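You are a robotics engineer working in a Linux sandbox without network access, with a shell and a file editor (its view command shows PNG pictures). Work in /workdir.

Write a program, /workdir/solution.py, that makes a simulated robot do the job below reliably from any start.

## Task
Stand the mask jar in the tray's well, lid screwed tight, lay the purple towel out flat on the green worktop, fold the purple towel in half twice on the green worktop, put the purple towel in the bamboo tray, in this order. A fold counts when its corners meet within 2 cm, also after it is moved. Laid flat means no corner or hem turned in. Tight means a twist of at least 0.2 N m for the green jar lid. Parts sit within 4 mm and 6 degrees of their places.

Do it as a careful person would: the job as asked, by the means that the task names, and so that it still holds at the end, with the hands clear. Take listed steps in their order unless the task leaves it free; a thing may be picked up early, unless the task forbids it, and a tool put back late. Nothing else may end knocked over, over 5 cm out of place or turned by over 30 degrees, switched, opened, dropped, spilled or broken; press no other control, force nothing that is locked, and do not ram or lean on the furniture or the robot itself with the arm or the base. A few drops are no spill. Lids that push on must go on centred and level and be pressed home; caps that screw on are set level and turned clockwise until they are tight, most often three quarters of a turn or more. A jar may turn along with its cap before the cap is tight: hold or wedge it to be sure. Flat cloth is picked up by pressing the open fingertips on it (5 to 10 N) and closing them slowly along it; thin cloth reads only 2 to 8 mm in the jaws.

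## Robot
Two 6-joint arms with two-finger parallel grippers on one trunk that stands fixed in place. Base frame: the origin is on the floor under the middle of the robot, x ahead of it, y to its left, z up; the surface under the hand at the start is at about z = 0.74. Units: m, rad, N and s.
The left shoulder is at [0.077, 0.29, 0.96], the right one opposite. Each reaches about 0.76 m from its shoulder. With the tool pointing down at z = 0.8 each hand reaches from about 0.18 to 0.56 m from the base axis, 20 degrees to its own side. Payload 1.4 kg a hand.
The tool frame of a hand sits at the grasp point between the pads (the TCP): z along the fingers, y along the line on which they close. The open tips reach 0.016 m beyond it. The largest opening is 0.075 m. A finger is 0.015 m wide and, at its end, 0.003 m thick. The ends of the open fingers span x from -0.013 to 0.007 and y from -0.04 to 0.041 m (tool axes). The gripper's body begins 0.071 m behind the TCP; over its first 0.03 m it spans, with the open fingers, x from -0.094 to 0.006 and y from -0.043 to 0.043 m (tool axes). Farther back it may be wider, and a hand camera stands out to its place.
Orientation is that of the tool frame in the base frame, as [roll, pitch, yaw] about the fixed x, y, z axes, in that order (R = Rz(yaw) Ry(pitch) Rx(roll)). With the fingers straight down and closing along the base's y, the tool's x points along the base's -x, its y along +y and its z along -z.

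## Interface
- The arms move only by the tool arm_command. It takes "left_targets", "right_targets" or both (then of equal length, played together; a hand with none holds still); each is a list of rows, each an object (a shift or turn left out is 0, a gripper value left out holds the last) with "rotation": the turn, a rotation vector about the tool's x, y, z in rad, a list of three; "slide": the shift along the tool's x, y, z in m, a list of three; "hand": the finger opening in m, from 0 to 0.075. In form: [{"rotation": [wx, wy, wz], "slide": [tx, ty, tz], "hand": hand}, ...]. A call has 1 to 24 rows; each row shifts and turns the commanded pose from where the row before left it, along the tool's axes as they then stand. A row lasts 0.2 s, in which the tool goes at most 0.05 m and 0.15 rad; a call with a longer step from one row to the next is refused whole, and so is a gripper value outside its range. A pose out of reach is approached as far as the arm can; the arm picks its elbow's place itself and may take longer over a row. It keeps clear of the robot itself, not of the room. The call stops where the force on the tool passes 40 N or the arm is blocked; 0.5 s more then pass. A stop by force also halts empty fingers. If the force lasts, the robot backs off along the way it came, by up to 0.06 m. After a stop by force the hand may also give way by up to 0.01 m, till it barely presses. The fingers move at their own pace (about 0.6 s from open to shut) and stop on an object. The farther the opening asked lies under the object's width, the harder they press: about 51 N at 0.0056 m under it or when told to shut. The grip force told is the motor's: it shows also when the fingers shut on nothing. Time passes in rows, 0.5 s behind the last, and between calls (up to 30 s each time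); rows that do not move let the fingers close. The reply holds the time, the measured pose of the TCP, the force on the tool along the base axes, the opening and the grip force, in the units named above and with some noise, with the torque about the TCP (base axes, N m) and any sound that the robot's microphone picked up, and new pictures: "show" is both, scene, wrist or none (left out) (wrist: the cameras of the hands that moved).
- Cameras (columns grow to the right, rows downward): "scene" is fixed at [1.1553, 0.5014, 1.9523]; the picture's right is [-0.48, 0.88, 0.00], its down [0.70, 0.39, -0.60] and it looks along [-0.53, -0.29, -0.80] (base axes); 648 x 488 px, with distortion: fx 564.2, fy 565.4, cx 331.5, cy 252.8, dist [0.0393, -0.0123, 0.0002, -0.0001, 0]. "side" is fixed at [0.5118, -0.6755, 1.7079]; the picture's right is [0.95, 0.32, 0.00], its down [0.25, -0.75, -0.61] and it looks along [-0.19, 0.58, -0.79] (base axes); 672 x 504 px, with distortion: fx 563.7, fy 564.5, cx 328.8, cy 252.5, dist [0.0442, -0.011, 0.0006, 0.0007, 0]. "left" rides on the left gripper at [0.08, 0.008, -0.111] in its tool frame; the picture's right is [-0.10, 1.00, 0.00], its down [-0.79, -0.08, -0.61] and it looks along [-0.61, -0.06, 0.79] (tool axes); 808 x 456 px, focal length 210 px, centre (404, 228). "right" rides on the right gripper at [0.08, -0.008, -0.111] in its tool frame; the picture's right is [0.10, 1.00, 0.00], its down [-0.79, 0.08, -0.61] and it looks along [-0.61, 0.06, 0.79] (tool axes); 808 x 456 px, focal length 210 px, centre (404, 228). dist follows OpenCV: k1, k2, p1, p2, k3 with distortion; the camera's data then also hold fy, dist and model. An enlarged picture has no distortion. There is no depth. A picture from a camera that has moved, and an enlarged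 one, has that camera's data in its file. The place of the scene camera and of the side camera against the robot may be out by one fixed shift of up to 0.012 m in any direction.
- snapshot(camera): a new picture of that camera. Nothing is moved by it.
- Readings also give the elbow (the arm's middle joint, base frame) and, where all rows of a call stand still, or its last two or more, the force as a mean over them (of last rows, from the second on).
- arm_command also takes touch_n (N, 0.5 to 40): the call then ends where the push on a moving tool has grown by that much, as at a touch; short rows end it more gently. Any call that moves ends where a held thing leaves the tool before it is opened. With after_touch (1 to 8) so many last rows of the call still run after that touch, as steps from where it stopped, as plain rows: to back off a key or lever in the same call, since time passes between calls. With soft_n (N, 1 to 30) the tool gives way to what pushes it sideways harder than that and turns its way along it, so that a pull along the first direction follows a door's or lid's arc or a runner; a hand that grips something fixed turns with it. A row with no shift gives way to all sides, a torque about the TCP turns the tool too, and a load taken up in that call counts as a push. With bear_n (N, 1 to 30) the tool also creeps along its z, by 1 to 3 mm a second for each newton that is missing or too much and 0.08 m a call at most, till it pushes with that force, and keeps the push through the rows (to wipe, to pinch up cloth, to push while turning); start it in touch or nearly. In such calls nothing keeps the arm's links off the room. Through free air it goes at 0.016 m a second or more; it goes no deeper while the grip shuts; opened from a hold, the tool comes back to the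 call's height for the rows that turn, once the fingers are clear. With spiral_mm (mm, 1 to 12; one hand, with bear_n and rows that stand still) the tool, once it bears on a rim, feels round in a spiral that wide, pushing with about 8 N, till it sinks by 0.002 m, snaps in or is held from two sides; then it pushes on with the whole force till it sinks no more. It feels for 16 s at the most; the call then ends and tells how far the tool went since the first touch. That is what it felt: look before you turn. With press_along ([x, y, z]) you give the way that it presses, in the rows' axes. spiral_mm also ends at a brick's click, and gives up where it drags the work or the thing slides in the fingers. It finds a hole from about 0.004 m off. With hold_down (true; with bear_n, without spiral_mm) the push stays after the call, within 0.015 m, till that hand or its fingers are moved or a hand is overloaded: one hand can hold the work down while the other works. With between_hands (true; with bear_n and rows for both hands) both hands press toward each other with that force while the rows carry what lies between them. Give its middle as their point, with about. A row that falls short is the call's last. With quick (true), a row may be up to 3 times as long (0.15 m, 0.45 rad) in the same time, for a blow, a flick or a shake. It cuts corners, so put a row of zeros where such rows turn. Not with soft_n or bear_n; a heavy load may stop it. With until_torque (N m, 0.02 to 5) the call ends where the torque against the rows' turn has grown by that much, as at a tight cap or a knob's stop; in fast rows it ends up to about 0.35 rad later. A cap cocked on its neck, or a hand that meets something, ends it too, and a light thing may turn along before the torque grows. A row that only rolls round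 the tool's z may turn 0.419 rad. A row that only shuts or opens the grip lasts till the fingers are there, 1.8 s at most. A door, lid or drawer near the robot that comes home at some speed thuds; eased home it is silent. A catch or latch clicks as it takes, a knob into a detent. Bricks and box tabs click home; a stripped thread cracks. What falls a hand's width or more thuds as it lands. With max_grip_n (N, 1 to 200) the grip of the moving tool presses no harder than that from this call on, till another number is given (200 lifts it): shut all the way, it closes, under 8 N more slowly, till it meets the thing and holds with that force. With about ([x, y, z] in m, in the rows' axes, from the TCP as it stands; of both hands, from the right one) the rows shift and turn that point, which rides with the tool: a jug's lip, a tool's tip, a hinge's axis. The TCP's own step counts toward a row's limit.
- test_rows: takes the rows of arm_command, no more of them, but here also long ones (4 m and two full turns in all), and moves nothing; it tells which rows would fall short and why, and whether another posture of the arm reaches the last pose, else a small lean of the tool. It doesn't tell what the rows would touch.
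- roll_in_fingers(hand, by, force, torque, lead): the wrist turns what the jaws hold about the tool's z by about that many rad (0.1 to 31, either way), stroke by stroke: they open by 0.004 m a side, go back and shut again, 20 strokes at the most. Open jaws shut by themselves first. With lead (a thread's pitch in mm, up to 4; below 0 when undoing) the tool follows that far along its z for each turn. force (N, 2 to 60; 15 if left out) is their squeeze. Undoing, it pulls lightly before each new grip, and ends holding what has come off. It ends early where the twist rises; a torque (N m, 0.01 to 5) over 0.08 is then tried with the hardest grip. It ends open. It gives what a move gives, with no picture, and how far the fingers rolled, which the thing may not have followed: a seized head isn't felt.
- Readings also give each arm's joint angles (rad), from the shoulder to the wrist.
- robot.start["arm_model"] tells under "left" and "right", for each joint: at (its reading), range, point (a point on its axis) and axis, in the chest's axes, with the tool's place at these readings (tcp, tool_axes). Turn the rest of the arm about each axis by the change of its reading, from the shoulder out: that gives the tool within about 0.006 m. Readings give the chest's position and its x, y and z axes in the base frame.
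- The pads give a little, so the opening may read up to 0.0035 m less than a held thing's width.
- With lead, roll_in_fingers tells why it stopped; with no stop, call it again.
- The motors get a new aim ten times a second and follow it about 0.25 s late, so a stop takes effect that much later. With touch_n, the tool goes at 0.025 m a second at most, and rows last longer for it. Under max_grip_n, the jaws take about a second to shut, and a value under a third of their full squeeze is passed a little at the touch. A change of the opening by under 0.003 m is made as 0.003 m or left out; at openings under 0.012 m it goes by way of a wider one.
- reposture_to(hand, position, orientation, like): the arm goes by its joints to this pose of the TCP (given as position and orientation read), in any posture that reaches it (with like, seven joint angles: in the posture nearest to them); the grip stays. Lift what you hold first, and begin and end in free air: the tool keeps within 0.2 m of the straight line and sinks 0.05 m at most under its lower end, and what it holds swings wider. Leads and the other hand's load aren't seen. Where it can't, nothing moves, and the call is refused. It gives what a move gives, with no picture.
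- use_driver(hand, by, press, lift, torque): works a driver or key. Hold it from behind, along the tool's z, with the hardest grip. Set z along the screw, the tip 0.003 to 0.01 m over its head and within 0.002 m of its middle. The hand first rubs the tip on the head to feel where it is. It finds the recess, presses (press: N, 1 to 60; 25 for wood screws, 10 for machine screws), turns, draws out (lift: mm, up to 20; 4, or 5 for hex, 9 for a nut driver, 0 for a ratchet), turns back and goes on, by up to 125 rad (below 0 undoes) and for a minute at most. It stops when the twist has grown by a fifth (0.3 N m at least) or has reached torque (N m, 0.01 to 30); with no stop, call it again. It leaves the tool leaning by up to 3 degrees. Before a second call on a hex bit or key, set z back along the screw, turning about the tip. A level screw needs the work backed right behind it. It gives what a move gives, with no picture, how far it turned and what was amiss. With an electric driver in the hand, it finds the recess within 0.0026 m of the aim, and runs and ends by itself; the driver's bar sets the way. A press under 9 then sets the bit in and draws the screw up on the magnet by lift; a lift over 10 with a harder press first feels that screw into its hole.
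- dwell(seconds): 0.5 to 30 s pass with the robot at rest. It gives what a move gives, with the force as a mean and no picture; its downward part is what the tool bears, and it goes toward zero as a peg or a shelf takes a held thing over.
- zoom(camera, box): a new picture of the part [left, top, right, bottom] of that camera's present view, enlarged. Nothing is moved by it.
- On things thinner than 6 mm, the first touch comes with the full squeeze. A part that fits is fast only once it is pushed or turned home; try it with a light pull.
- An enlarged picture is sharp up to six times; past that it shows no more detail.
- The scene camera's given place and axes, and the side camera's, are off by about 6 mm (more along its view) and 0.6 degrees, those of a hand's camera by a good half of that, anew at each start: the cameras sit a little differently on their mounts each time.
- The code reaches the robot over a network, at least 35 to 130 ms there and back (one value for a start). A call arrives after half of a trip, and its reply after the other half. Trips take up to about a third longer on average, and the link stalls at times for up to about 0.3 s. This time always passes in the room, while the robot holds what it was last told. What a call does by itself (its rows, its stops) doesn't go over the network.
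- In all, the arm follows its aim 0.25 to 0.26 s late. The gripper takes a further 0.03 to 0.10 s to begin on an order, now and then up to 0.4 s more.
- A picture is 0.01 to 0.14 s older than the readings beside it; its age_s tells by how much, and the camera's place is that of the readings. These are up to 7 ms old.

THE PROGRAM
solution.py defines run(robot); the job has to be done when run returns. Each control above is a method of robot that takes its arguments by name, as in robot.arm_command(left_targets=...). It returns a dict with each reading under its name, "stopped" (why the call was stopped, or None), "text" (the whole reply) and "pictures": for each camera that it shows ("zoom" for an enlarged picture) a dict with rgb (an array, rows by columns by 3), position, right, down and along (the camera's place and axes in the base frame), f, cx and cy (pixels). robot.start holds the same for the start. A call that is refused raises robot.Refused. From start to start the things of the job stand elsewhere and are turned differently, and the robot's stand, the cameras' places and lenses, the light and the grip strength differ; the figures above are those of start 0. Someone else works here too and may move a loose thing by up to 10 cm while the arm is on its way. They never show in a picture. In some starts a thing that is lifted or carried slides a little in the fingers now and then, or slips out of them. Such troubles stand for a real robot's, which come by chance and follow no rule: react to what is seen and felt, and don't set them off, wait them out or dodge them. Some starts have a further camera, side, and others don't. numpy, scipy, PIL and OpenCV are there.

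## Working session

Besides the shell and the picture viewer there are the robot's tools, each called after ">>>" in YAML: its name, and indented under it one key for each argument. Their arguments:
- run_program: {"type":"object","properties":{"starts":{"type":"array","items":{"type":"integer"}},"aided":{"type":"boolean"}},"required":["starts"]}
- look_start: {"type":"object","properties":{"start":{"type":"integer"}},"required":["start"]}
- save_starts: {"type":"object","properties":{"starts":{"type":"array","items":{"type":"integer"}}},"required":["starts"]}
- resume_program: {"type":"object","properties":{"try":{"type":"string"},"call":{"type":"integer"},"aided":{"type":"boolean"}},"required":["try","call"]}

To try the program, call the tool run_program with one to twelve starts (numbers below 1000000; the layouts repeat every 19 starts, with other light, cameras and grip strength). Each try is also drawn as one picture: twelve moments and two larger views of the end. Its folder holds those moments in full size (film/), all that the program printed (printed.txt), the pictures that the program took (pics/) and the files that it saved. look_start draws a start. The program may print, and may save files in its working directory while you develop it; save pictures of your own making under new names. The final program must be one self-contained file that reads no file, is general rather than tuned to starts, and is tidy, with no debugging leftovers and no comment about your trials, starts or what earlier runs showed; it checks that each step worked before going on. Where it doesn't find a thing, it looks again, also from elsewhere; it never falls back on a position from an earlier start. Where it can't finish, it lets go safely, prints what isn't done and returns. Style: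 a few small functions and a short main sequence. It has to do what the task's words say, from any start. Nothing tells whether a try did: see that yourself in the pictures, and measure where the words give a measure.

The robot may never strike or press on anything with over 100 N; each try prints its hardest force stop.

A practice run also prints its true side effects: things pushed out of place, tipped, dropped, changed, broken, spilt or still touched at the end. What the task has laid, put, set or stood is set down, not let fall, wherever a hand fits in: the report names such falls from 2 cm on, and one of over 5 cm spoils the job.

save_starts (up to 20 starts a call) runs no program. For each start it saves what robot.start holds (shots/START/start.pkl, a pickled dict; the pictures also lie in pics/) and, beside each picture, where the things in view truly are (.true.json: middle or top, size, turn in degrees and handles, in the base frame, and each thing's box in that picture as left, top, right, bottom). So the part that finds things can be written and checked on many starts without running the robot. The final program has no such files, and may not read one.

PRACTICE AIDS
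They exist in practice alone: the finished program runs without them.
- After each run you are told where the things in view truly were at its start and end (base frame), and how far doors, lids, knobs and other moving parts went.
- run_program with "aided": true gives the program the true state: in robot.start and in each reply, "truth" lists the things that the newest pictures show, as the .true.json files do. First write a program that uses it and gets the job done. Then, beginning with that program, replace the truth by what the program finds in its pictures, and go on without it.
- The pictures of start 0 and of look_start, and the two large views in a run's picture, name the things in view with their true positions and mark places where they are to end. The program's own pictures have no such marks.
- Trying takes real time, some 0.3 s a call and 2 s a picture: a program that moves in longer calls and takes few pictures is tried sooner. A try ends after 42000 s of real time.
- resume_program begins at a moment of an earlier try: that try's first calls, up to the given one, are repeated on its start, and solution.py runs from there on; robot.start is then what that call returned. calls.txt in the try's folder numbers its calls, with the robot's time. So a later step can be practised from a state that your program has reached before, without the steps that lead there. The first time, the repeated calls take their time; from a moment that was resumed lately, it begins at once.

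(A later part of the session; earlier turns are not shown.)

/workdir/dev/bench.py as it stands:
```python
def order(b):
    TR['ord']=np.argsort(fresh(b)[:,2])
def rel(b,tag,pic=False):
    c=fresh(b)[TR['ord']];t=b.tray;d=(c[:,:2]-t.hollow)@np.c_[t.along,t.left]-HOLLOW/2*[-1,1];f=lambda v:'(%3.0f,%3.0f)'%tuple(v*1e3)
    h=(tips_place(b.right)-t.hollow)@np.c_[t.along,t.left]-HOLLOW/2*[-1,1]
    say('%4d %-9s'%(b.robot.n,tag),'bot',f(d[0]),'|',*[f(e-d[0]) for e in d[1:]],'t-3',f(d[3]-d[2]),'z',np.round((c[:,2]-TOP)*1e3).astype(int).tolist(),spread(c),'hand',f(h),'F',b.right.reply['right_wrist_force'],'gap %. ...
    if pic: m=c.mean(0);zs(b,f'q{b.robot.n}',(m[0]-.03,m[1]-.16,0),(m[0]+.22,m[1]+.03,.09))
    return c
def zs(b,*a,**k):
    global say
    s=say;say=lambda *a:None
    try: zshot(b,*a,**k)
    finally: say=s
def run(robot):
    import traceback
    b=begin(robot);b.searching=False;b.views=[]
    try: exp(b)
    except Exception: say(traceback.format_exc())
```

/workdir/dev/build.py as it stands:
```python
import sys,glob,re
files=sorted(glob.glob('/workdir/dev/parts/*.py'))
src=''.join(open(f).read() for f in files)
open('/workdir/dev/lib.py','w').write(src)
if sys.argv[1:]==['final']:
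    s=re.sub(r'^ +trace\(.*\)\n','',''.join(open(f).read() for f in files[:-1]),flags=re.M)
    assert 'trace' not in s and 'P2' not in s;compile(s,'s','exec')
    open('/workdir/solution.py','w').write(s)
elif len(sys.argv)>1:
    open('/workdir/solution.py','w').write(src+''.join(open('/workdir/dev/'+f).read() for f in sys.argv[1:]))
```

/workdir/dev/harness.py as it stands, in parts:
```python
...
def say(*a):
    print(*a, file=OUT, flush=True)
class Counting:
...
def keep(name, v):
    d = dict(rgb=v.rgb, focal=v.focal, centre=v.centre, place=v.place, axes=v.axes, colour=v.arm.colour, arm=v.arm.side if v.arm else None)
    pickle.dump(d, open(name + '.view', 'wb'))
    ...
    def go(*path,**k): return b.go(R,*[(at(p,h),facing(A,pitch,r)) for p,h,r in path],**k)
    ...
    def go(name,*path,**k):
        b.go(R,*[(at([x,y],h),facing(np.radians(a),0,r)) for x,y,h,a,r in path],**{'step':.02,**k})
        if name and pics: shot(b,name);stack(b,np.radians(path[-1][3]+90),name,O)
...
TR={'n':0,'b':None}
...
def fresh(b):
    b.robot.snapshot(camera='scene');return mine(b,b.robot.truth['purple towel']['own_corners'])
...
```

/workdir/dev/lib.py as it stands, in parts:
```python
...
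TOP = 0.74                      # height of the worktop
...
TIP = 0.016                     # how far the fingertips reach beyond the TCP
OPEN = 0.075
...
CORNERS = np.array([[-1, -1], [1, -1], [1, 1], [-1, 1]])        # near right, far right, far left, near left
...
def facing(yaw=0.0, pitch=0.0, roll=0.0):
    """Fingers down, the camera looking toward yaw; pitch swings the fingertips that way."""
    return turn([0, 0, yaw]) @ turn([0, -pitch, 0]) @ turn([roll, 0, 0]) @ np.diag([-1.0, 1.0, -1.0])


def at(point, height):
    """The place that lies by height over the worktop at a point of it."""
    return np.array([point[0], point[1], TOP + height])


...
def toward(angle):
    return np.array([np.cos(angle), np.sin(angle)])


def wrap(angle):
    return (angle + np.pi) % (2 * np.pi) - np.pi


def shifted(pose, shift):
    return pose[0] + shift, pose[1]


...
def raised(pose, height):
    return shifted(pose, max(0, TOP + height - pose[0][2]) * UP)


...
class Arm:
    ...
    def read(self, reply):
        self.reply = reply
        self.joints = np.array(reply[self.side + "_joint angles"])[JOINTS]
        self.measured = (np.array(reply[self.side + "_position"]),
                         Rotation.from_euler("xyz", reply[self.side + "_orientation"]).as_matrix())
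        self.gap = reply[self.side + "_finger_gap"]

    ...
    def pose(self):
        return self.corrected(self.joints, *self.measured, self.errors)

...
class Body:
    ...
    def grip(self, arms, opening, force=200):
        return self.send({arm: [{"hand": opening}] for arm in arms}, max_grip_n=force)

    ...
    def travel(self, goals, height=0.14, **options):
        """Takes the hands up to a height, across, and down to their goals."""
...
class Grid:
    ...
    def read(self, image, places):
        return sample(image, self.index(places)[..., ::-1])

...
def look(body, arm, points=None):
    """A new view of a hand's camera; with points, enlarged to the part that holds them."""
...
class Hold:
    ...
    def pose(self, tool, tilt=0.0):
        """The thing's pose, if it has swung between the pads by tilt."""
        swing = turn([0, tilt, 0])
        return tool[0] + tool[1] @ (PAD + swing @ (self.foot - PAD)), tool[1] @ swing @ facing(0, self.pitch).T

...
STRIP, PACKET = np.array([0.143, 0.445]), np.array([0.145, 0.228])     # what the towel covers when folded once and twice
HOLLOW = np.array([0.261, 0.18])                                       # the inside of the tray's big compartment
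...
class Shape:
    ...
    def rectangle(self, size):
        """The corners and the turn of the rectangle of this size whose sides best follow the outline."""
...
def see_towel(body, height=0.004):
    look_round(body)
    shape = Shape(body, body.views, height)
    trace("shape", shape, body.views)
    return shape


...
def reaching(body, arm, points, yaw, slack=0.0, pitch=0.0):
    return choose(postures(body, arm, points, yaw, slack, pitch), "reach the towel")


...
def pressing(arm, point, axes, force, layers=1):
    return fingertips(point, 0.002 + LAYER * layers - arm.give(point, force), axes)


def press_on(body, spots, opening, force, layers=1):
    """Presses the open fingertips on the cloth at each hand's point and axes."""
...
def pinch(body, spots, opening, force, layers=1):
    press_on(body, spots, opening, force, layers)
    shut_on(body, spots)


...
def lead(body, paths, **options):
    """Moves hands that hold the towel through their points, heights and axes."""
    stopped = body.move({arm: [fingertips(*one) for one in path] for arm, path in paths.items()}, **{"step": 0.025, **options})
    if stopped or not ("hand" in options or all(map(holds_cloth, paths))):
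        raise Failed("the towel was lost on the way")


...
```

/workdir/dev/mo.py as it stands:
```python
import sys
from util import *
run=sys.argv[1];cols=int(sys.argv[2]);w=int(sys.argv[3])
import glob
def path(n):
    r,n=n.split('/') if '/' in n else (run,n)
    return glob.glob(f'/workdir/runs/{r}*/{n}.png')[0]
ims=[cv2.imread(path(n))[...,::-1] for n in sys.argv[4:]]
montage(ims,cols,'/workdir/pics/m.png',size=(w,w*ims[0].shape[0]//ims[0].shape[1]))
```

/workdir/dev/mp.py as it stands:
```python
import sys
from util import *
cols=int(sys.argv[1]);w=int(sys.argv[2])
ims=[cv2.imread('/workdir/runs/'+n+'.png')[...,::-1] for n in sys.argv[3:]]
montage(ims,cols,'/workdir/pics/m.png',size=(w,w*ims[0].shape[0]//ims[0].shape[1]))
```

View /workdir/pics/m.png

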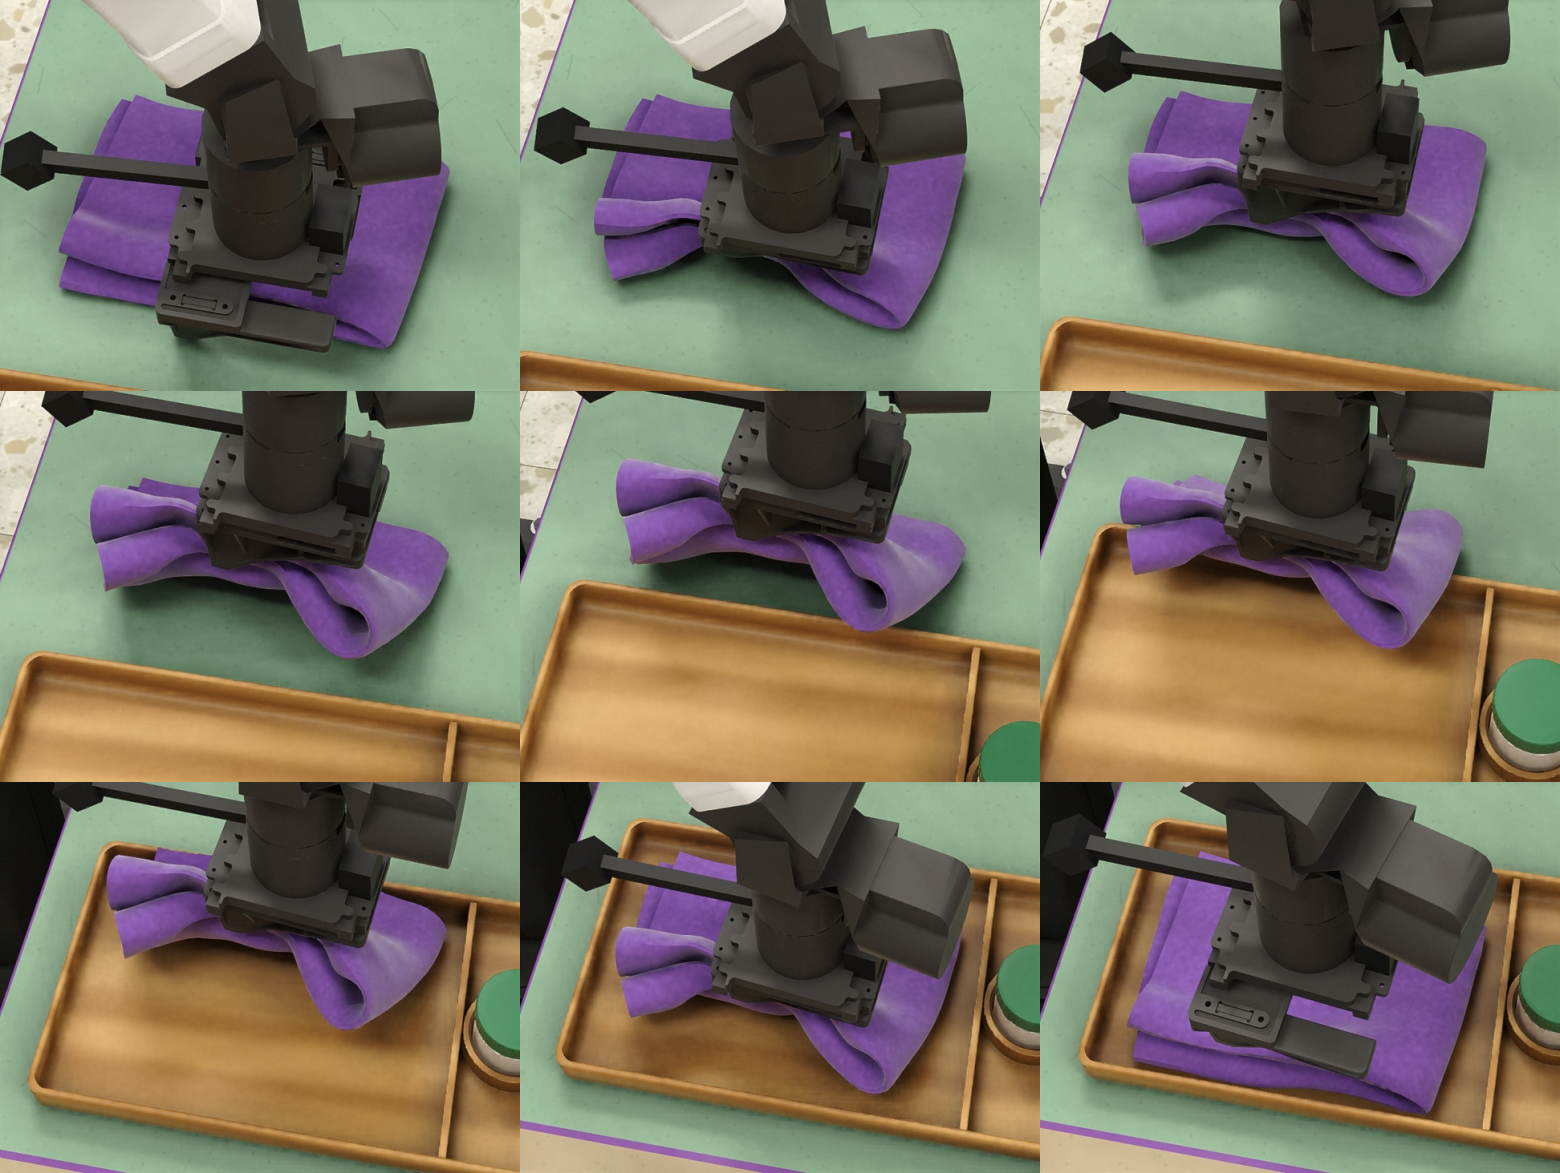

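```bash
cd /workdir/dev; cat >> bench.py <<'EOF'
def T(b,x,y): return b.tray.hollow+(x-HOLLOW[0]/2)*b.tray.along+(y+HOLLOW[1]/2)*b.tray.left
def stroke(b,start,shift,force,yaw=0.,opening=.01,n=3,layers=5,tag='s',lift=True):
    arm=b.right;axes=reaching(b,arm,[start,start+shift],yaw);say('   axes',np.round(axes[:,2],2).tolist())
    press_on(b,{arm:(start,axes)},opening,force,layers);rel(b,tag+' down');say('   h',(arm.pose[0][2]-TOP-TIP)*1e3)
    for k in range(n):
        b.go(arm,pressing(arm,start+np.array(shift)*(k+1)/n,axes,force,layers),step=.01,rest=2);rel(b,f'{tag} {k+1}/{n}')
    if lift: b.go(arm,raised(arm.pose,.08));rel(b,tag+' up')
def top(b): return fresh(b)[TR['ord']][3,:2]
def corner_pic(b,name):
    p=T(b,.02,-.02);b.travel({b.right:(at([max(p[0]+.07,.28),p[1]],.11),facing())},hand=OPEN,rest=2)
    v=look(b,b.right,[at(p+.06*c,.02) for c in CORNERS]);cv2.imwrite(name+'.png',v.rgb[::-1,::-1,::-1]);keep(name,v)
    pickle.dump((b.tray.__dict__,fresh(b)[TR['ord']]),open(name+'.true','wb'))
EOF
cat > exp81.py <<'EOF'
def exp(b):
    order(b);rel(b,'start');corner_pic(b,'k0')
    stroke(b,top(b)+[.06,-.035],np.array([-.015,-.015]),1.5,np.pi/2,tag='free')
    corner_pic(b,'k1')
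    stroke(b,top(b)+[.06,-.035],np.array([-.06,0]),3,np.pi/2,n=6,tag='near')
    corner_pic(b,'k2')
    stroke(b,top(b)+[.06,-.035],np.array([-.01,-.04]),3,np.pi/2,n=4,tag='right')
    corner_pic(b,'k3')
EOF
python3 build.py harness.py bench.py exp81.py
```

```text
(no output)
```

>>> resume_program:
  try: "122_start223"
  call: 349
  aided: true

```text
start 223: the program ran to its end; ended at 612 s after 62 calls; force stops 0; side effects: none; picture: runs/123_start223/film.png
truly, at the start (base frame, m): mask jar middle [0.506, 0.336, 0.764], turned 11.0 degrees; green jar lid middle [0.432, 0.227, 0.747], turned -24.0 degrees; purple towel middle [0.466, 0.062, 0.762], its own corners [[0.374, 0.005, 0.743], [0.54, -0.039, 0.743], [0.602, 0.11, 0.743], [0.375, 0.006, 0.769]], 27% lying open; green worktop top [0.535, -0.012, 0.74], turned -90.0 degrees; tray top [0.401, -0.348, 0.745], turned -90.0 degrees; bamboo tray middle [0.437, -0.348, 0.753], turned -90.0 degrees
truly, at the end (base frame, m): mask jar middle [0.571, -0.347, 0.769], turned 175.0 degrees; green jar lid middle [0.571, -0.347, 0.791], turned -4.0 degrees; purple towel middle [0.365, -0.374, 0.761], its own corners [[0.274, -0.328, 0.768], [0.267, -0.329, 0.801], [0.275, -0.329, 0.749], [0.276, -0.336, 0.76]], 24% lying open; green worktop top [0.535, -0.012, 0.74], turned -90.0 degrees; tray top [0.401, -0.347, 0.745], turned -90.0 degrees; bamboo tray middle [0.438, -0.347, 0.753], turned -90.0 degrees; compact lid middle [0.405, 0.57, 0.814], turned to -0.0 degrees (shut 0.0, open 115.0); blush compact middle [0.405, 0.57, 0.805], turned -90.0 degrees; tester wipe middle [0.504, 0.517, 0.804], its own corners [[0.473, 0.55, 0.803], [0.475, 0.49, 0.803], [0.535, 0.484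, 0.803], [0.533, 0.544, 0.803]], 100% lying open; stray mascara middle [0.495, 0.63, 0.86], turned 0.0 degrees; pink scent flask middle [0.375, -0.633, 0.774], turned -85.0 degrees; tester brush middle [0.438, 0.687, 0.808], turned 86.0 degrees; tester brush middle [0.438, 0.727, 0.808], turned 86.0 degrees; atomiser pump middle [0.525, -0.653, 0.782], turned -90.0 degrees; purple scent flask middle [0.391, -0.703, 0.774], turned -87.0 degrees
truly, parts that move: compact lid turns from 0 (shut) to 115 (open) degrees: -0 at the start, -0 to -0 on the way, -0 at the end
```

```bash
cd /workdir/runs/123_start223; cat dev.txt; cd ../../dev; python3 mo.py 123 2 640 k0 k1 k2 k3
```

```text
from /workdir/runs/122_start223/state_349.pkl
 351 start     bot ( 38,-32) | ( -5, -3) ( -9,  5) (  4, 13) t-3 ( 13,  8) z [8, 14, 20, 26] spread 18 hand (  1,-145) F [1.3, 0.0, 1.3] gap 74.9
   axes [0.0, 0.0, -1.0]
 359 free down bot ( 39,-32) | ( -5, -3) (-10,  5) (  5, 13) t-3 ( 15,  8) z [8, 14, 20, 30] spread 19 hand (103,-53) F [-0.3, 0.9, 2.9] gap 9.4
   h 18.374135059720867
 361 free 1/3  bot ( 39,-33) | ( -5, -3) (-10,  5) (  5, 12) t-3 ( 15,  7) z [8, 14, 20, 31] spread 18 hand (102,-56) F [1.3, 1.4, 1.4] gap 9.4
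 363 free 2/3  bot ( 37,-38) | ( -5, -3) ( -9,  5) (  6, 12) t-3 ( 15,  7) z [8, 14, 20, 31] spread 19 hand (100,-61) F [2.1, 1.8, 1.5] gap 9.4
 365 free 3/3  bot ( 32,-44) | ( -5, -3) ( -9,  5) (  5, 12) t-3 ( 14,  7) z [8, 14, 20, 30] spread 18 hand ( 96,-67) F [1.8, 1.5, 1.0] gap 9.4
 367 free up   bot ( 31,-44) | ( -5, -3) (-10,  4) (  3, 12) t-3 ( 13,  8) z [8, 14, 20, 26] spread 17 hand ( 97,-68) F [1.6, 0.4, 0.0] gap 9.4
   axes [0.0, 0.0, -1.0]
 375 near down bot ( 31,-44) | ( -5, -3) (-10,  4) (  5, 12) t-3 ( 15,  8) z [8, 14, 20, 30] spread 18 hand ( 95,-67) F [-1.1, -1.1, 2.2] gap 9.4
   h 17.6840577336317
 377 near 1/6  bot ( 31,-44) | ( -5, -3) (-10,  4) (  5, 12) t-3 ( 15,  8) z [8, 14, 20, 31] spread 18 hand ( 94,-66) F [1.4, 0.5, 1.9] gap 9.4
 379 near 2/6  bot ( 27,-46) | ( -5, -3) (-10,  5) (  4, 13) t-3 ( 14,  8) z [8, 14, 20, 31] spread 18 hand ( 90,-66) F [3.1, 0.2, 1.4] gap 9.4
 381 near 3/6  bot ( 17,-48) | ( -5, -4) (-10,  4) (  4, 12) t-3 ( 14,  8) z [8, 14, 20, 31] spread 18 hand ( 80,-67) F [2.3, -0.1, 2.1] gap 9.4
 383 near 4/6  bot (  9,-49) | ( -3, -3) ( -2,  5) (  6, 11) t-3 (  8,  6) z [8, 13, 21, 39] spread 17 hand ( 71,-67) F [3.2, -0.2, 1.9] gap 9.4
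 385 near 5/6  bot (  6,-49) | (  3, -4) (  1,  4) (  4, 10) t-3 (  3,  6) z [8, 14, 21, 49] spread 14 hand ( 61,-67) F [2.5, -1.2, 1.5] gap 9.4
 387 near 6/6  bot (  7,-49) | (  1, -4) (  0,  4) ( -2,  9) t-3 ( -2,  5) z [8, 16, 22, 55] spread 13 hand ( 51,-67) F [2.4, 0.0, 1.1] gap 9.4
 389 near up   bot (  9,-50) | ( -0, -3) ( -2,  4) (-15,  5) t-3 (-13,  1) z [8, 17, 24, 55] spread 17 hand ( 50,-67) F [-0.5, 0.5, -0.7] gap 9.4
   axes [0.0, 0.0, -1.0]
 397 right down bot (  8,-49) | (  1, -4) ( -1,  3) ( -8,  4) t-3 ( -7,  1) z [8, 17, 25, 58] spread 12 hand ( 55,-80) F [-0.3, -0.3, 3.5] gap 10.1
   h 17.887896768384216
 399 right 1/4 bot (  7,-50) | (  2, -7) (  0,  0) ( -2,  0) t-3 ( -2,  0) z [8, 19, 27, 60] spread 8 hand ( 56,-87) F [1.7, 2.3, 2.8] gap 10.1
 401 right 2/4 bot (  8,-55) | ( -0,-10) ( -1, -2) ( -2, -2) t-3 ( -1,  0) z [8, 18, 27, 59] spread 10 hand ( 56,-95) F [1.2, 1.3, 3.6] gap 10.1
 403 right 3/4 bot (  9,-63) | ( -1, -9) ( -2, -2) ( -3, -2) t-3 ( -1,  0) z [8, 19, 28, 59] spread 9 hand ( 55,-104) F [1.9, 2.2, 3.1] gap 10.1
 405 right 4/4 bot ( 10,-72) | ( -1, -8) ( -3,  0) ( -2,  0) t-3 (  1, -0) z [9, 20, 29, 58] spread 8 hand ( 53,-115) F [1.3, 2.0, 3.4] gap 10.1
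 407 right up  bot (  8,-71) | (  1, -7) ( -1,  1) ( -8,  0) t-3 ( -7, -1) z [9, 20, 28, 61] spread 11 hand ( 52,-115) F [-0.1, 0.7, -1.1] gap 10.1
```

View /workdir/pics/m.png

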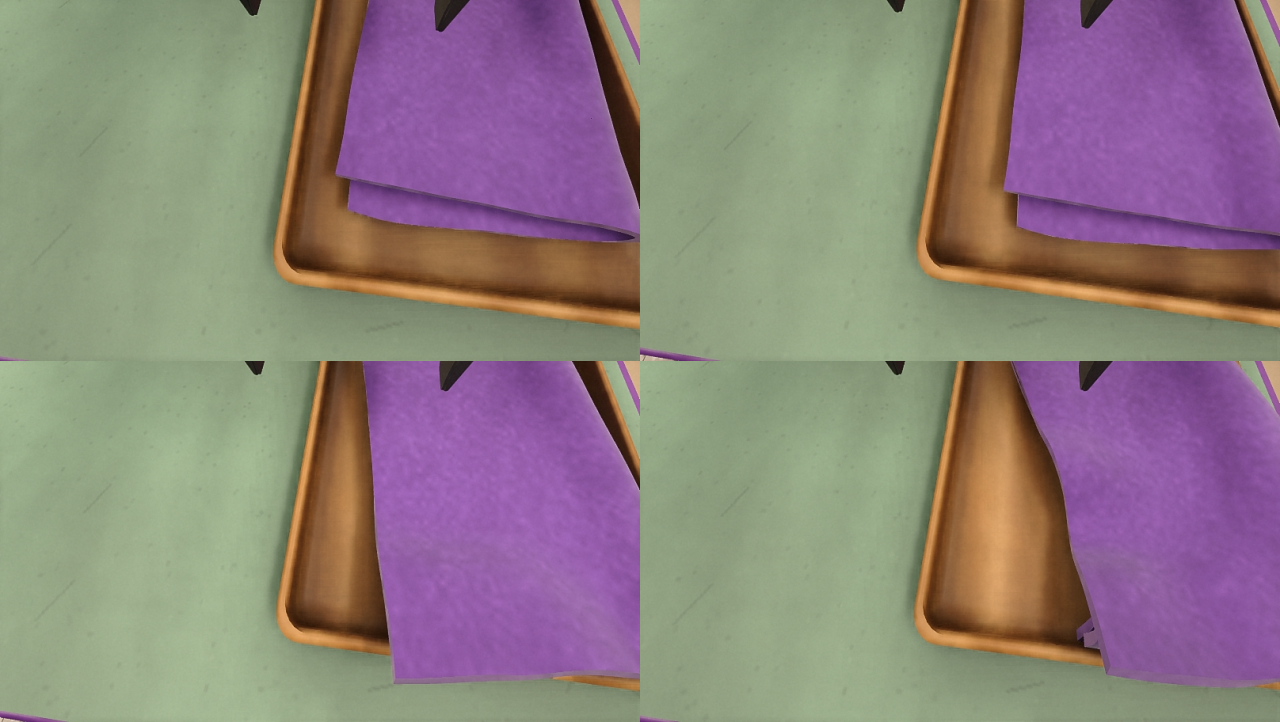

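```bash
cd /workdir/dev; cat >> bench.py <<'EOF'
def variant():
    L=open('/workdir/dev/queue.txt').read().strip().split('\n');open('/workdir/dev/queue.txt','w').write('\n'.join(L[1:]));say('VARIANT',L[0]);return eval('dict(%s)'%L[0])
EOF
cat > exp80.py <<'EOF'
def exp(body):
    V={**dict(off=.03,hs=(.06,.073,.077,.07,.035),rolls=(0,0,0,0,0),yaw=-.12,inset=.021,force=12,r0=.15,pitch=0),**variant()}
    order(body);rel(body,'start')
    shape=see_towel(body,.015);tray,(corners,angle)=body.tray,shape.rectangle(PACKET);middle=corners.mean(0)
    body.closed += wrap(2 * (angle - body.closed)) / 2
    arm, tray, angle = body.right, body.tray, body.closed + np.pi / 2
    point = middle + (PACKET[0] / 2 - V['inset']) * toward(body.closed) - V['off'] * toward(angle)
    pinch(body, {arm: (point, facing(angle, 0, V['r0']))}, OPEN, V['force'], layers=2)
    goal = tray.hollow + (.012-V['off']) * tray.along
    way = zip((0.16, 0.12, 0.06, 0.02, -0.032),V['hs'],V['rolls'])
    for k,one in enumerate([(point, 0.025, facing(angle)), *((goal + by * tray.left, height, facing(tray.angle+V['yaw'],V['pitch']*(by>0),r)) for by, height,r in way)]):
        lead(body, {arm: [one]}, step=0.02, rest=1)
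        if k in(2,3,4,5): rel(body,f'way{k}',k in(2,3,4))
    body.grip([arm], OPEN)
    body.go(arm, *(shifted(arm.aimed, [*(-0.03 * tray.left), height]) for height in (0.012, 0.08)), step=0.015);rel(body,'IN')
    corner_pic(body,'k')
EOF
cat > queue.txt <<'EOF'
off=.06,hs=(.07,.088,.09,.08,.035),yaw=-.25
off=.03,rolls=(.5,.6,.6,.5,.3),hs=(.055,.065,.068,.062,.035)
off=.0,yaw=0
EOF
python3 build.py harness.py bench.py exp80.py
```

```text
(no output)
```

>>> resume_program:
  try: "120_start223"
  call: 310
  aided: true

```text
start 223: the program ran to its end; ended at 547 s after 29 calls; force stops 0; side effects: none; picture: runs/124_start223/film.png
truly, at the start (base frame, m): mask jar middle [0.506, 0.336, 0.764], turned 11.0 degrees; green jar lid middle [0.432, 0.227, 0.747], turned -24.0 degrees; purple towel middle [0.466, 0.062, 0.762], its own corners [[0.374, 0.005, 0.743], [0.54, -0.039, 0.743], [0.602, 0.11, 0.743], [0.375, 0.006, 0.769]], 27% lying open; green worktop top [0.535, -0.012, 0.74], turned -90.0 degrees; tray top [0.401, -0.348, 0.745], turned -90.0 degrees; bamboo tray middle [0.437, -0.348, 0.753], turned -90.0 degrees
truly, at the end (base frame, m): mask jar middle [0.571, -0.347, 0.769], turned 175.0 degrees; green jar lid middle [0.571, -0.347, 0.791], turned -4.0 degrees; purple towel middle [0.387, -0.351, 0.76], its own corners [[0.284, -0.292, 0.76], [0.299, -0.285, 0.766], [0.288, -0.303, 0.748], [0.287, -0.3, 0.754]], 25% lying open; green worktop top [0.535, -0.012, 0.74], turned -90.0 degrees; tray top [0.401, -0.347, 0.745], turned -90.0 degrees; bamboo tray middle [0.438, -0.347, 0.753], turned -90.0 degrees; compact lid middle [0.405, 0.57, 0.814], turned to -0.0 degrees (shut 0.0, open 115.0); blush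 compact middle [0.405, 0.57, 0.805], turned -90.0 degrees; tester wipe middle [0.504, 0.517, 0.804], its own corners [[0.473, 0.55, 0.803], [0.475, 0.49, 0.803], [0.535, 0.484, 0.803], [0.533, 0.544, 0.803]], 100% lying open; stray mascara middle [0.495, 0.63, 0.86], turned 0.0 degrees; pink scent flask middle [0.375, -0.633, 0.774], turned -85.0 degrees; tester brush middle [0.438, 0.687, 0.808], turned 86.0 degrees; tester brush middle [0.438, 0.727, 0.808], turned 86.0 degrees; atomiser pump middle [0.525, -0.653, 0.782], turned -90.0 degrees; purple scent flask middle [0.391, -0.703, 0.774], turned -87.0 degrees; glass cloth middle [0.638, 0.588, 0.803], its own corners [[0.559, 0.66, 0.804], [0.567, 0.512, 0.803], [0.714, 0.517, 0.803], [0.706, 0.665, 0.803]], 100% lying open
truly, parts that move: compact lid turns from 0 (shut) to 115 (open) degrees: -0 at the start, -0 to -0 on the way, -0 at the end
```

>>> resume_program:
  try: "120_start223"
  call: 310
  aided: true

```text
start 223: the program ran to its end; ended at 547 s after 29 calls; force stops 0; side effects: none; picture: runs/125_start223/film.png
truly, at the start (base frame, m): mask jar middle [0.506, 0.336, 0.764], turned 11.0 degrees; green jar lid middle [0.432, 0.227, 0.747], turned -24.0 degrees; purple towel middle [0.466, 0.062, 0.762], its own corners [[0.374, 0.005, 0.743], [0.54, -0.039, 0.743], [0.602, 0.11, 0.743], [0.375, 0.006, 0.769]], 27% lying open; green worktop top [0.535, -0.012, 0.74], turned -90.0 degrees; tray top [0.401, -0.348, 0.745], turned -90.0 degrees; bamboo tray middle [0.437, -0.348, 0.753], turned -90.0 degrees
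truly, at the end (base frame, m): mask jar middle [0.571, -0.347, 0.769], turned 175.0 degrees; green jar lid middle [0.571, -0.347, 0.791], turned -4.0 degrees; purple towel middle [0.4, -0.35, 0.759], its own corners [[0.292, -0.289, 0.76], [0.305, -0.284, 0.768], [0.297, -0.295, 0.748], [0.294, -0.295, 0.754]], 25% lying open; green worktop top [0.535, -0.012, 0.74], turned -90.0 degrees; tray top [0.401, -0.347, 0.745], turned -90.0 degrees; bamboo tray middle [0.438, -0.347, 0.753], turned -90.0 degrees; compact lid middle [0.405, 0.57, 0.814], turned to -0.0 degrees (shut 0.0, open 115.0); blush compact middle [0.405, 0.57, 0.805], turned -90.0 degrees; tester wipe middle [0.504, 0.517, 0.804], its own corners [[0.473, 0.55, 0.803], [0.475, 0.49, 0.803], [0.535, 0.484, 0.803], [0.533, 0.544, 0.803]], 100% lying open; stray mascara middle [0.495, 0.63, 0.86], turned 0.0 degrees; pink scent flask middle [0.375, -0.633, 0.774], turned -85.0 degrees; tester brush middle [0.438, 0.687, 0.808], turned 86.0 degrees; tester brush middle [0.438, 0.727, 0.808], turned 86.0 degrees; atomiser pump middle [0.525, -0.653, 0.782], turned -90.0 degrees; purple scent flask middle [0.391, -0.703, 0.774], turned -87.0 degrees; glass cloth middle [0.638, 0.588, 0.803], its own corners [[0.559, 0.66, 0.804], [0.567, 0.512, 0.803], [0.714, 0.517, 0.803], [0.706, 0.665, 0.803]], 100% lying open
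truly, parts that move: compact lid turns from 0 (shut) to 115 (open) degrees: -0 at the start, -0 to -0 on the way, -0 at the end
```

>>> resume_program:
  try: "120_start223"
  call: 310
  aided: true

```text
start 223: the program ran to its end; ended at 547 s after 29 calls; force stops 0; side effects: none; picture: runs/126_start223/film.png
truly, at the start (base frame, m): mask jar middle [0.506, 0.336, 0.764], turned 11.0 degrees; green jar lid middle [0.432, 0.227, 0.747], turned -24.0 degrees; purple towel middle [0.466, 0.062, 0.762], its own corners [[0.374, 0.005, 0.743], [0.54, -0.039, 0.743], [0.602, 0.11, 0.743], [0.375, 0.006, 0.769]], 27% lying open; green worktop top [0.535, -0.012, 0.74], turned -90.0 degrees; tray top [0.401, -0.348, 0.745], turned -90.0 degrees; bamboo tray middle [0.437, -0.348, 0.753], turned -90.0 degrees
truly, at the end (base frame, m): mask jar middle [0.571, -0.347, 0.769], turned 175.0 degrees; green jar lid middle [0.571, -0.347, 0.791], turned -4.0 degrees; purple towel middle [0.409, -0.355, 0.758], its own corners [[0.302, -0.289, 0.76], [0.314, -0.28, 0.767], [0.313, -0.289, 0.748], [0.308, -0.296, 0.754]], 27% lying open; green worktop top [0.535, -0.012, 0.74], turned -90.0 degrees; tray top [0.401, -0.347, 0.745], turned -90.0 degrees; bamboo tray middle [0.438, -0.347, 0.753], turned -90.0 degrees; compact lid middle [0.405, 0.57, 0.814], turned to -0.0 degrees (shut 0.0, open 115.0); blush compact middle [0.405, 0.57, 0.805], turned -90.0 degrees; tester wipe middle [0.504, 0.517, 0.804], its own corners [[0.473, 0.55, 0.803], [0.475, 0.49, 0.803], [0.535, 0.484, 0.803], [0.533, 0.544, 0.803]], 100% lying open; stray mascara middle [0.495, 0.63, 0.86], turned 0.0 degrees; pink scent flask middle [0.375, -0.633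, 0.774], turned -85.0 degrees; tester brush middle [0.438, 0.687, 0.808], turned 86.0 degrees; tester brush middle [0.438, 0.727, 0.808], turned 86.0 degrees; atomiser pump middle [0.525, -0.653, 0.782], turned -90.0 degrees; purple scent flask middle [0.391, -0.703, 0.774], turned -87.0 degrees; glass cloth middle [0.638, 0.588, 0.803], its own corners [[0.559, 0.66, 0.804], [0.567, 0.512, 0.803], [0.714, 0.517, 0.803], [0.706, 0.665, 0.803]], 100% lying open
truly, parts that move: compact lid turns from 0 (shut) to 115 (open) degrees: -0 at the start, -0 to -0 on the way, -0 at the end
```

```bash
cd /workdir/runs; for r in 124 125 126; do grep -v "^from\|shape\|start" ${r}_*/dev.txt | cut -c1-135; done; cd ../dev; python3 mp.py 4 420 $(cd ../runs; for r in 124 125 126; do ls ${r}_*/q*.png ${r}_*/k.png | sed 's/.png//' ; done)
```

```text
VARIANT off=.06,hs=(.07,.088,.09,.08,.035),yaw=-.25
318 pinch r [364 -150 22] [0.01 0.23 -0.04] Fz 6.0 gap 13.3
 322 way2      bot ( 32, 46) | ( -3,  7) ( -6, 16) ( 11, 31) t-3 ( 17, 15) z [3, 5, 3, 7] spread 33 hand ( 84, 33) F [2.1, 0.2, -0.6] g
 326 way3      bot ( 35, 16) | ( -2,  9) ( -4, 16) ( 10, 21) t-3 ( 14,  5) z [12, 18, 18, 23] spread 23 hand ( 84,-27) F [-0.6, 0.1, -0
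 329 way4      bot ( 30,-37) | ( -2,  5) ( -6, 15) ( 10, 25) t-3 ( 16, 10) z [8, 11, 13, 15] spread 27 hand ( 85,-69) F [0.5, -0.2, 0.2
 332 way5      bot ( 27,-48) | ( -1,  3) ( -3, 11) ( 12, 18) t-3 ( 15,  7) z [8, 14, 20, 27] spread 22 hand ( 83,-119) F [-0.9, 0.5, 0.
 335 IN        bot ( 21,-46) | ( -1,  3) ( -4, 11) ( 11, 18) t-3 ( 15,  7) z [8, 14, 20, 26] spread 21 hand ( 81,-151) F [-1.1, 0.3, -0
VARIANT off=.03,rolls=(.5,.6,.6,.5,.3),hs=(.055,.065,.068,.062,.035)
318 pinch r [387 -151 22] [0.01 0.22 -0.04] Fz 7.1 gap 15.1
 322 way2      bot ( 37, 92) | ( -3,  3) ( -6,  9) (  7, 15) t-3 ( 13,  6) z [3, 8, 14, 18] spread 17 hand (112, 30) F [2.0, -0.3, -0.5
 326 way3      bot ( 39, 41) | ( -2,  2) ( -4,  7) (  9, 11) t-3 ( 13,  4) z [3, 9, 12, 20] spread 14 hand (113,-28) F [-2.8, 0.7, -0.1
 329 way4      bot ( 41, 17) | ( -2, -1) ( -4,  3) ( 11,  6) t-3 ( 15,  3) z [29, 36, 42, 48] spread 15 hand (113,-67) F [-1.3, 0.5, -0
 332 way5      bot ( 33,-38) | ( -3, -1) ( -6,  6) (  9, 11) t-3 ( 15,  5) z [8, 14, 20, 26] spread 17 hand (111,-119) F [-1.6, 0.8, 0.
 335 IN        bot ( 31,-37) | ( -3,  0) ( -5,  6) (  8, 11) t-3 ( 13,  5) z [8, 14, 20, 28] spread 16 hand (112,-150) F [-1.2, 0.5, -0
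VARIANT off=.0,yaw=0
318 pinch r [417 -152 23] [0.01 0.23 -0.04] Fz 9.3 gap 15.8
 322 way2      bot ( 46, 84) | ( -3,  2) ( -6, 11) (  3, 17) t-3 (  9,  6) z [3, 9, 14, 18] spread 17 hand (144, 33) F [2.3, 0.0, -0.5]
 326 way3      bot ( 48, 40) | ( -3,  0) ( -6,  9) (  5, 15) t-3 ( 11,  6) z [3, 12, 13, 15] spread 17 hand (144,-27) F [1.4, -0.2, -0.
 329 way4      bot ( 45,-14) | ( -4, -9) (-11, -2) ( -1, 11) t-3 ( 10, 13) z [8, 14, 19, 26] spread 20 hand (144,-68) F [0.3, -0.2, 0.1
 332 way5      bot ( 47,-31) | ( -5, -8) (-11,  0) (  2,  9) t-3 ( 13,  9) z [8, 14, 20, 27] spread 18 hand (143,-120) F [-1.2, 0.4, 0.
 335 IN        bot ( 47,-31) | ( -5, -7) (-11,  0) (  1,  9) t-3 ( 12,  9) z [8, 14, 20, 27] spread 17 hand (141,-151) F [-0.2, -0.8, -
```

View /workdir/pics/m.png

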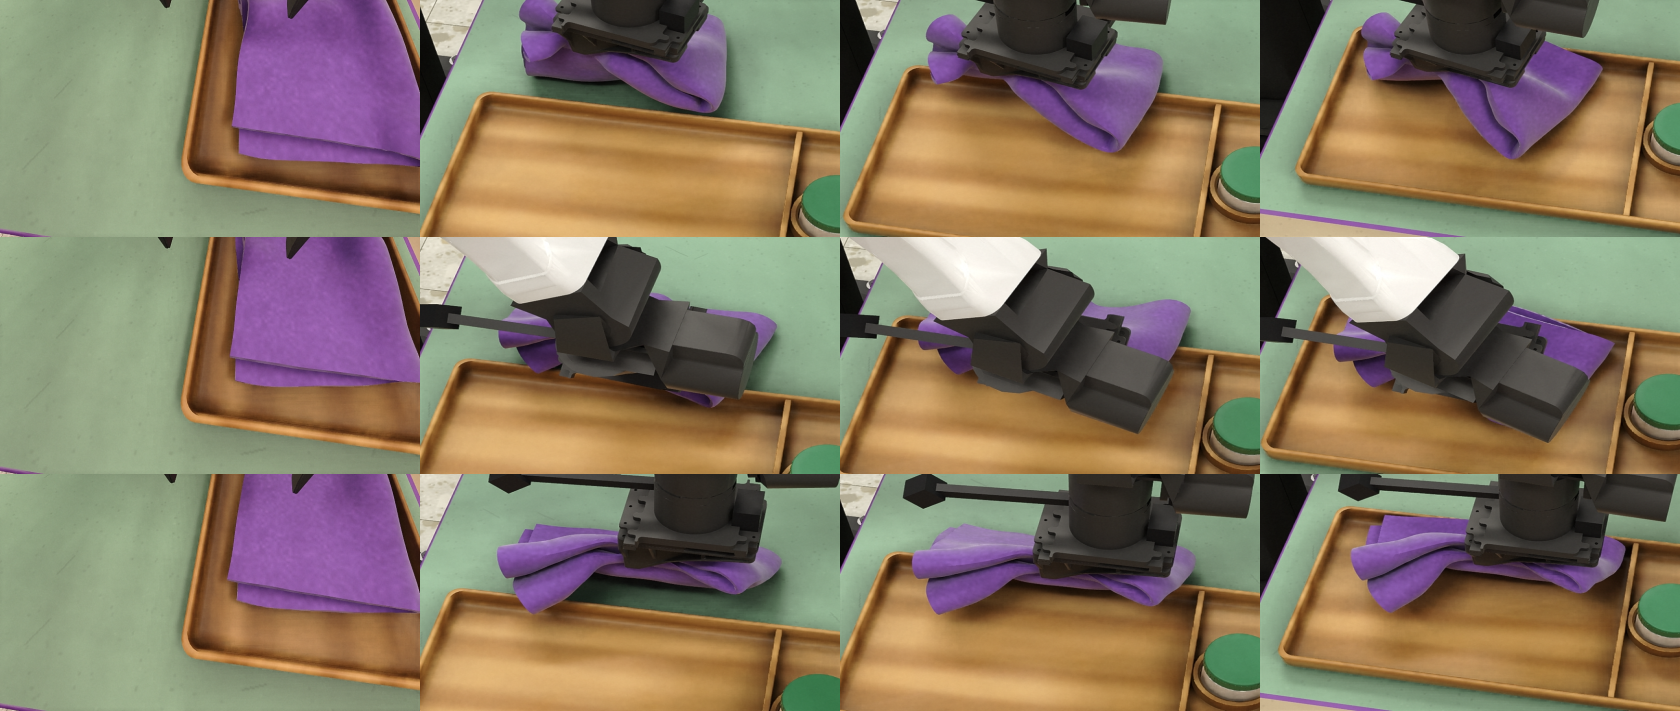

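```bash
cd /workdir/dev; sed -i "s/(point, 0.025, facing(angle))/(point, 0.025, facing(angle,0,V['r1']))/; s/r0=.15,/r0=.15,r1=0,/" exp80.py; cat > queue.txt <<'EOF'
off=.03,r1=.5,rolls=(.9,1,1,.9,.7),hs=(.05,.058,.06,.05,.03)
off=.015,yaw=-.05,r1=.5,rolls=(.8,.9,.9,.8,.6),hs=(.05,.058,.055,.035,.028)
off=.015,yaw=-.05,r1=.5,rolls=(.9,1.1,1.1,1.,.7),hs=(.055,.065,.07,.068,.035)
EOF
python3 build.py harness.py bench.py exp80.py
```

```text
(no output)
```

>>> resume_program:
  try: "120_start223"
  call: 310
  aided: true

```text
start 223: the program ran to its end; ended at 548 s after 29 calls; force stops 0; side effects: none; picture: runs/127_start223/film.png
truly, at the start (base frame, m): mask jar middle [0.506, 0.336, 0.764], turned 11.0 degrees; green jar lid middle [0.432, 0.227, 0.747], turned -24.0 degrees; purple towel middle [0.466, 0.062, 0.762], its own corners [[0.374, 0.005, 0.743], [0.54, -0.039, 0.743], [0.602, 0.11, 0.743], [0.375, 0.006, 0.769]], 27% lying open; green worktop top [0.535, -0.012, 0.74], turned -90.0 degrees; tray top [0.401, -0.348, 0.745], turned -90.0 degrees; bamboo tray middle [0.437, -0.348, 0.753], turned -90.0 degrees
truly, at the end (base frame, m): mask jar middle [0.571, -0.348, 0.769], turned 175.0 degrees; green jar lid middle [0.571, -0.348, 0.791], turned -4.0 degrees; purple towel middle [0.401, -0.351, 0.758], its own corners [[0.304, -0.278, 0.76], [0.317, -0.275, 0.767], [0.305, -0.276, 0.748], [0.306, -0.281, 0.754]], 26% lying open; green worktop top [0.535, -0.012, 0.74], turned -90.0 degrees; tray top [0.401, -0.349, 0.745], turned -90.0 degrees; bamboo tray middle [0.438, -0.349, 0.753], turned -90.0 degrees; compact lid middle [0.405, 0.57, 0.814], turned to -0.0 degrees (shut 0.0, open 115.0); blush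 compact middle [0.405, 0.57, 0.805], turned -90.0 degrees; tester wipe middle [0.504, 0.517, 0.804], its own corners [[0.473, 0.55, 0.803], [0.475, 0.49, 0.803], [0.535, 0.484, 0.803], [0.533, 0.544, 0.803]], 100% lying open; stray mascara middle [0.495, 0.63, 0.86], turned 0.0 degrees; pink scent flask middle [0.375, -0.633, 0.774], turned -85.0 degrees; tester brush middle [0.438, 0.687, 0.808], turned 86.0 degrees; tester brush middle [0.438, 0.727, 0.808], turned 86.0 degrees; atomiser pump middle [0.525, -0.653, 0.782], turned -90.0 degrees; purple scent flask middle [0.391, -0.703, 0.774], turned -87.0 degrees; glass cloth middle [0.638, 0.588, 0.803], its own corners [[0.559, 0.66, 0.804], [0.567, 0.512, 0.803], [0.714, 0.517, 0.803], [0.706, 0.665, 0.803]], 100% lying open
truly, parts that move: compact lid turns from 0 (shut) to 115 (open) degrees: -0 at the start, -0 to -0 on the way, -0 at the end
```

>>> resume_program:
  try: "120_start223"
  call: 310
  aided: true

```text
start 223: the program ran to its end; ended at 547 s after 29 calls; force stops 0; side effects: none; picture: runs/128_start223/film.png
truly, at the start (base frame, m): mask jar middle [0.506, 0.336, 0.764], turned 11.0 degrees; green jar lid middle [0.432, 0.227, 0.747], turned -24.0 degrees; purple towel middle [0.466, 0.062, 0.762], its own corners [[0.374, 0.005, 0.743], [0.54, -0.039, 0.743], [0.602, 0.11, 0.743], [0.375, 0.006, 0.769]], 27% lying open; green worktop top [0.535, -0.012, 0.74], turned -90.0 degrees; tray top [0.401, -0.348, 0.745], turned -90.0 degrees; bamboo tray middle [0.437, -0.348, 0.753], turned -90.0 degrees
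truly, at the end (base frame, m): mask jar middle [0.571, -0.348, 0.769], turned 175.0 degrees; green jar lid middle [0.571, -0.348, 0.791], turned -4.0 degrees; purple towel middle [0.402, -0.347, 0.759], its own corners [[0.303, -0.274, 0.76], [0.314, -0.273, 0.767], [0.31, -0.266, 0.748], [0.308, -0.276, 0.754]], 26% lying open; green worktop top [0.535, -0.012, 0.74], turned -90.0 degrees; tray top [0.401, -0.349, 0.745], turned -90.0 degrees; bamboo tray middle [0.438, -0.349, 0.753], turned -90.0 degrees; compact lid middle [0.405, 0.57, 0.814], turned to -0.0 degrees (shut 0.0, open 115.0); blush compact middle [0.405, 0.57, 0.805], turned -90.0 degrees; tester wipe middle [0.504, 0.517, 0.804], its own corners [[0.473, 0.55, 0.803], [0.475, 0.49, 0.803], [0.535, 0.484, 0.803], [0.533, 0.544, 0.803]], 100% lying open; stray mascara middle [0.495, 0.63, 0.86], turned 0.0 degrees; pink scent flask middle [0.375, -0.633, 0.774], turned -85.0 degrees; tester brush middle [0.438, 0.687, 0.808], turned 86.0 degrees; tester brush middle [0.438, 0.727, 0.808], turned 86.0 degrees; atomiser pump middle [0.525, -0.653, 0.782], turned -90.0 degrees; purple scent flask middle [0.391, -0.703, 0.774], turned -87.0 degrees; glass cloth middle [0.638, 0.588, 0.803], its own corners [[0.559, 0.66, 0.804], [0.567, 0.512, 0.803], [0.714, 0.517, 0.803], [0.706, 0.665, 0.803]], 100% lying open
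truly, parts that move: compact lid turns from 0 (shut) to 115 (open) degrees: -0 at the start, -0 to -0 on the way, -0 at the end
```

>>> resume_program:
  try: "120_start223"
  call: 310
  aided: true

```text
start 223: the program ran to its end; ended at 548 s after 29 calls; force stops 0; side effects: none; picture: runs/129_start223/film.png
truly, at the start (base frame, m): mask jar middle [0.506, 0.336, 0.764], turned 11.0 degrees; green jar lid middle [0.432, 0.227, 0.747], turned -24.0 degrees; purple towel middle [0.466, 0.062, 0.762], its own corners [[0.374, 0.005, 0.743], [0.54, -0.039, 0.743], [0.602, 0.11, 0.743], [0.375, 0.006, 0.769]], 27% lying open; green worktop top [0.535, -0.012, 0.74], turned -90.0 degrees; tray top [0.401, -0.348, 0.745], turned -90.0 degrees; bamboo tray middle [0.437, -0.348, 0.753], turned -90.0 degrees
truly, at the end (base frame, m): mask jar middle [0.571, -0.347, 0.769], turned 175.0 degrees; green jar lid middle [0.571, -0.347, 0.791], turned -4.0 degrees; purple towel middle [0.411, -0.351, 0.758], its own corners [[0.308, -0.283, 0.761], [0.318, -0.282, 0.767], [0.312, -0.28, 0.748], [0.313, -0.288, 0.754]], 26% lying open; green worktop top [0.535, -0.012, 0.74], turned -90.0 degrees; tray top [0.401, -0.348, 0.745], turned -90.0 degrees; bamboo tray middle [0.438, -0.348, 0.753], turned -90.0 degrees; compact lid middle [0.405, 0.57, 0.814], turned to -0.0 degrees (shut 0.0, open 115.0); blush compact middle [0.405, 0.57, 0.805], turned -90.0 degrees; tester wipe middle [0.504, 0.517, 0.804], its own corners [[0.473, 0.55, 0.803], [0.475, 0.49, 0.803], [0.535, 0.484, 0.803], [0.533, 0.544, 0.803]], 100% lying open; stray mascara middle [0.495, 0.63, 0.86], turned 0.0 degrees; pink scent flask middle [0.375, -0.633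, 0.774], turned -85.0 degrees; tester brush middle [0.438, 0.687, 0.808], turned 86.0 degrees; tester brush middle [0.438, 0.727, 0.808], turned 86.0 degrees; atomiser pump middle [0.525, -0.653, 0.782], turned -90.0 degrees; purple scent flask middle [0.391, -0.703, 0.774], turned -87.0 degrees; glass cloth middle [0.638, 0.588, 0.803], its own corners [[0.559, 0.66, 0.804], [0.567, 0.512, 0.803], [0.714, 0.517, 0.803], [0.706, 0.665, 0.803]], 100% lying open
truly, parts that move: compact lid turns from 0 (shut) to 115 (open) degrees: -0 at the start, -0 to -0 on the way, -0 at the end
```

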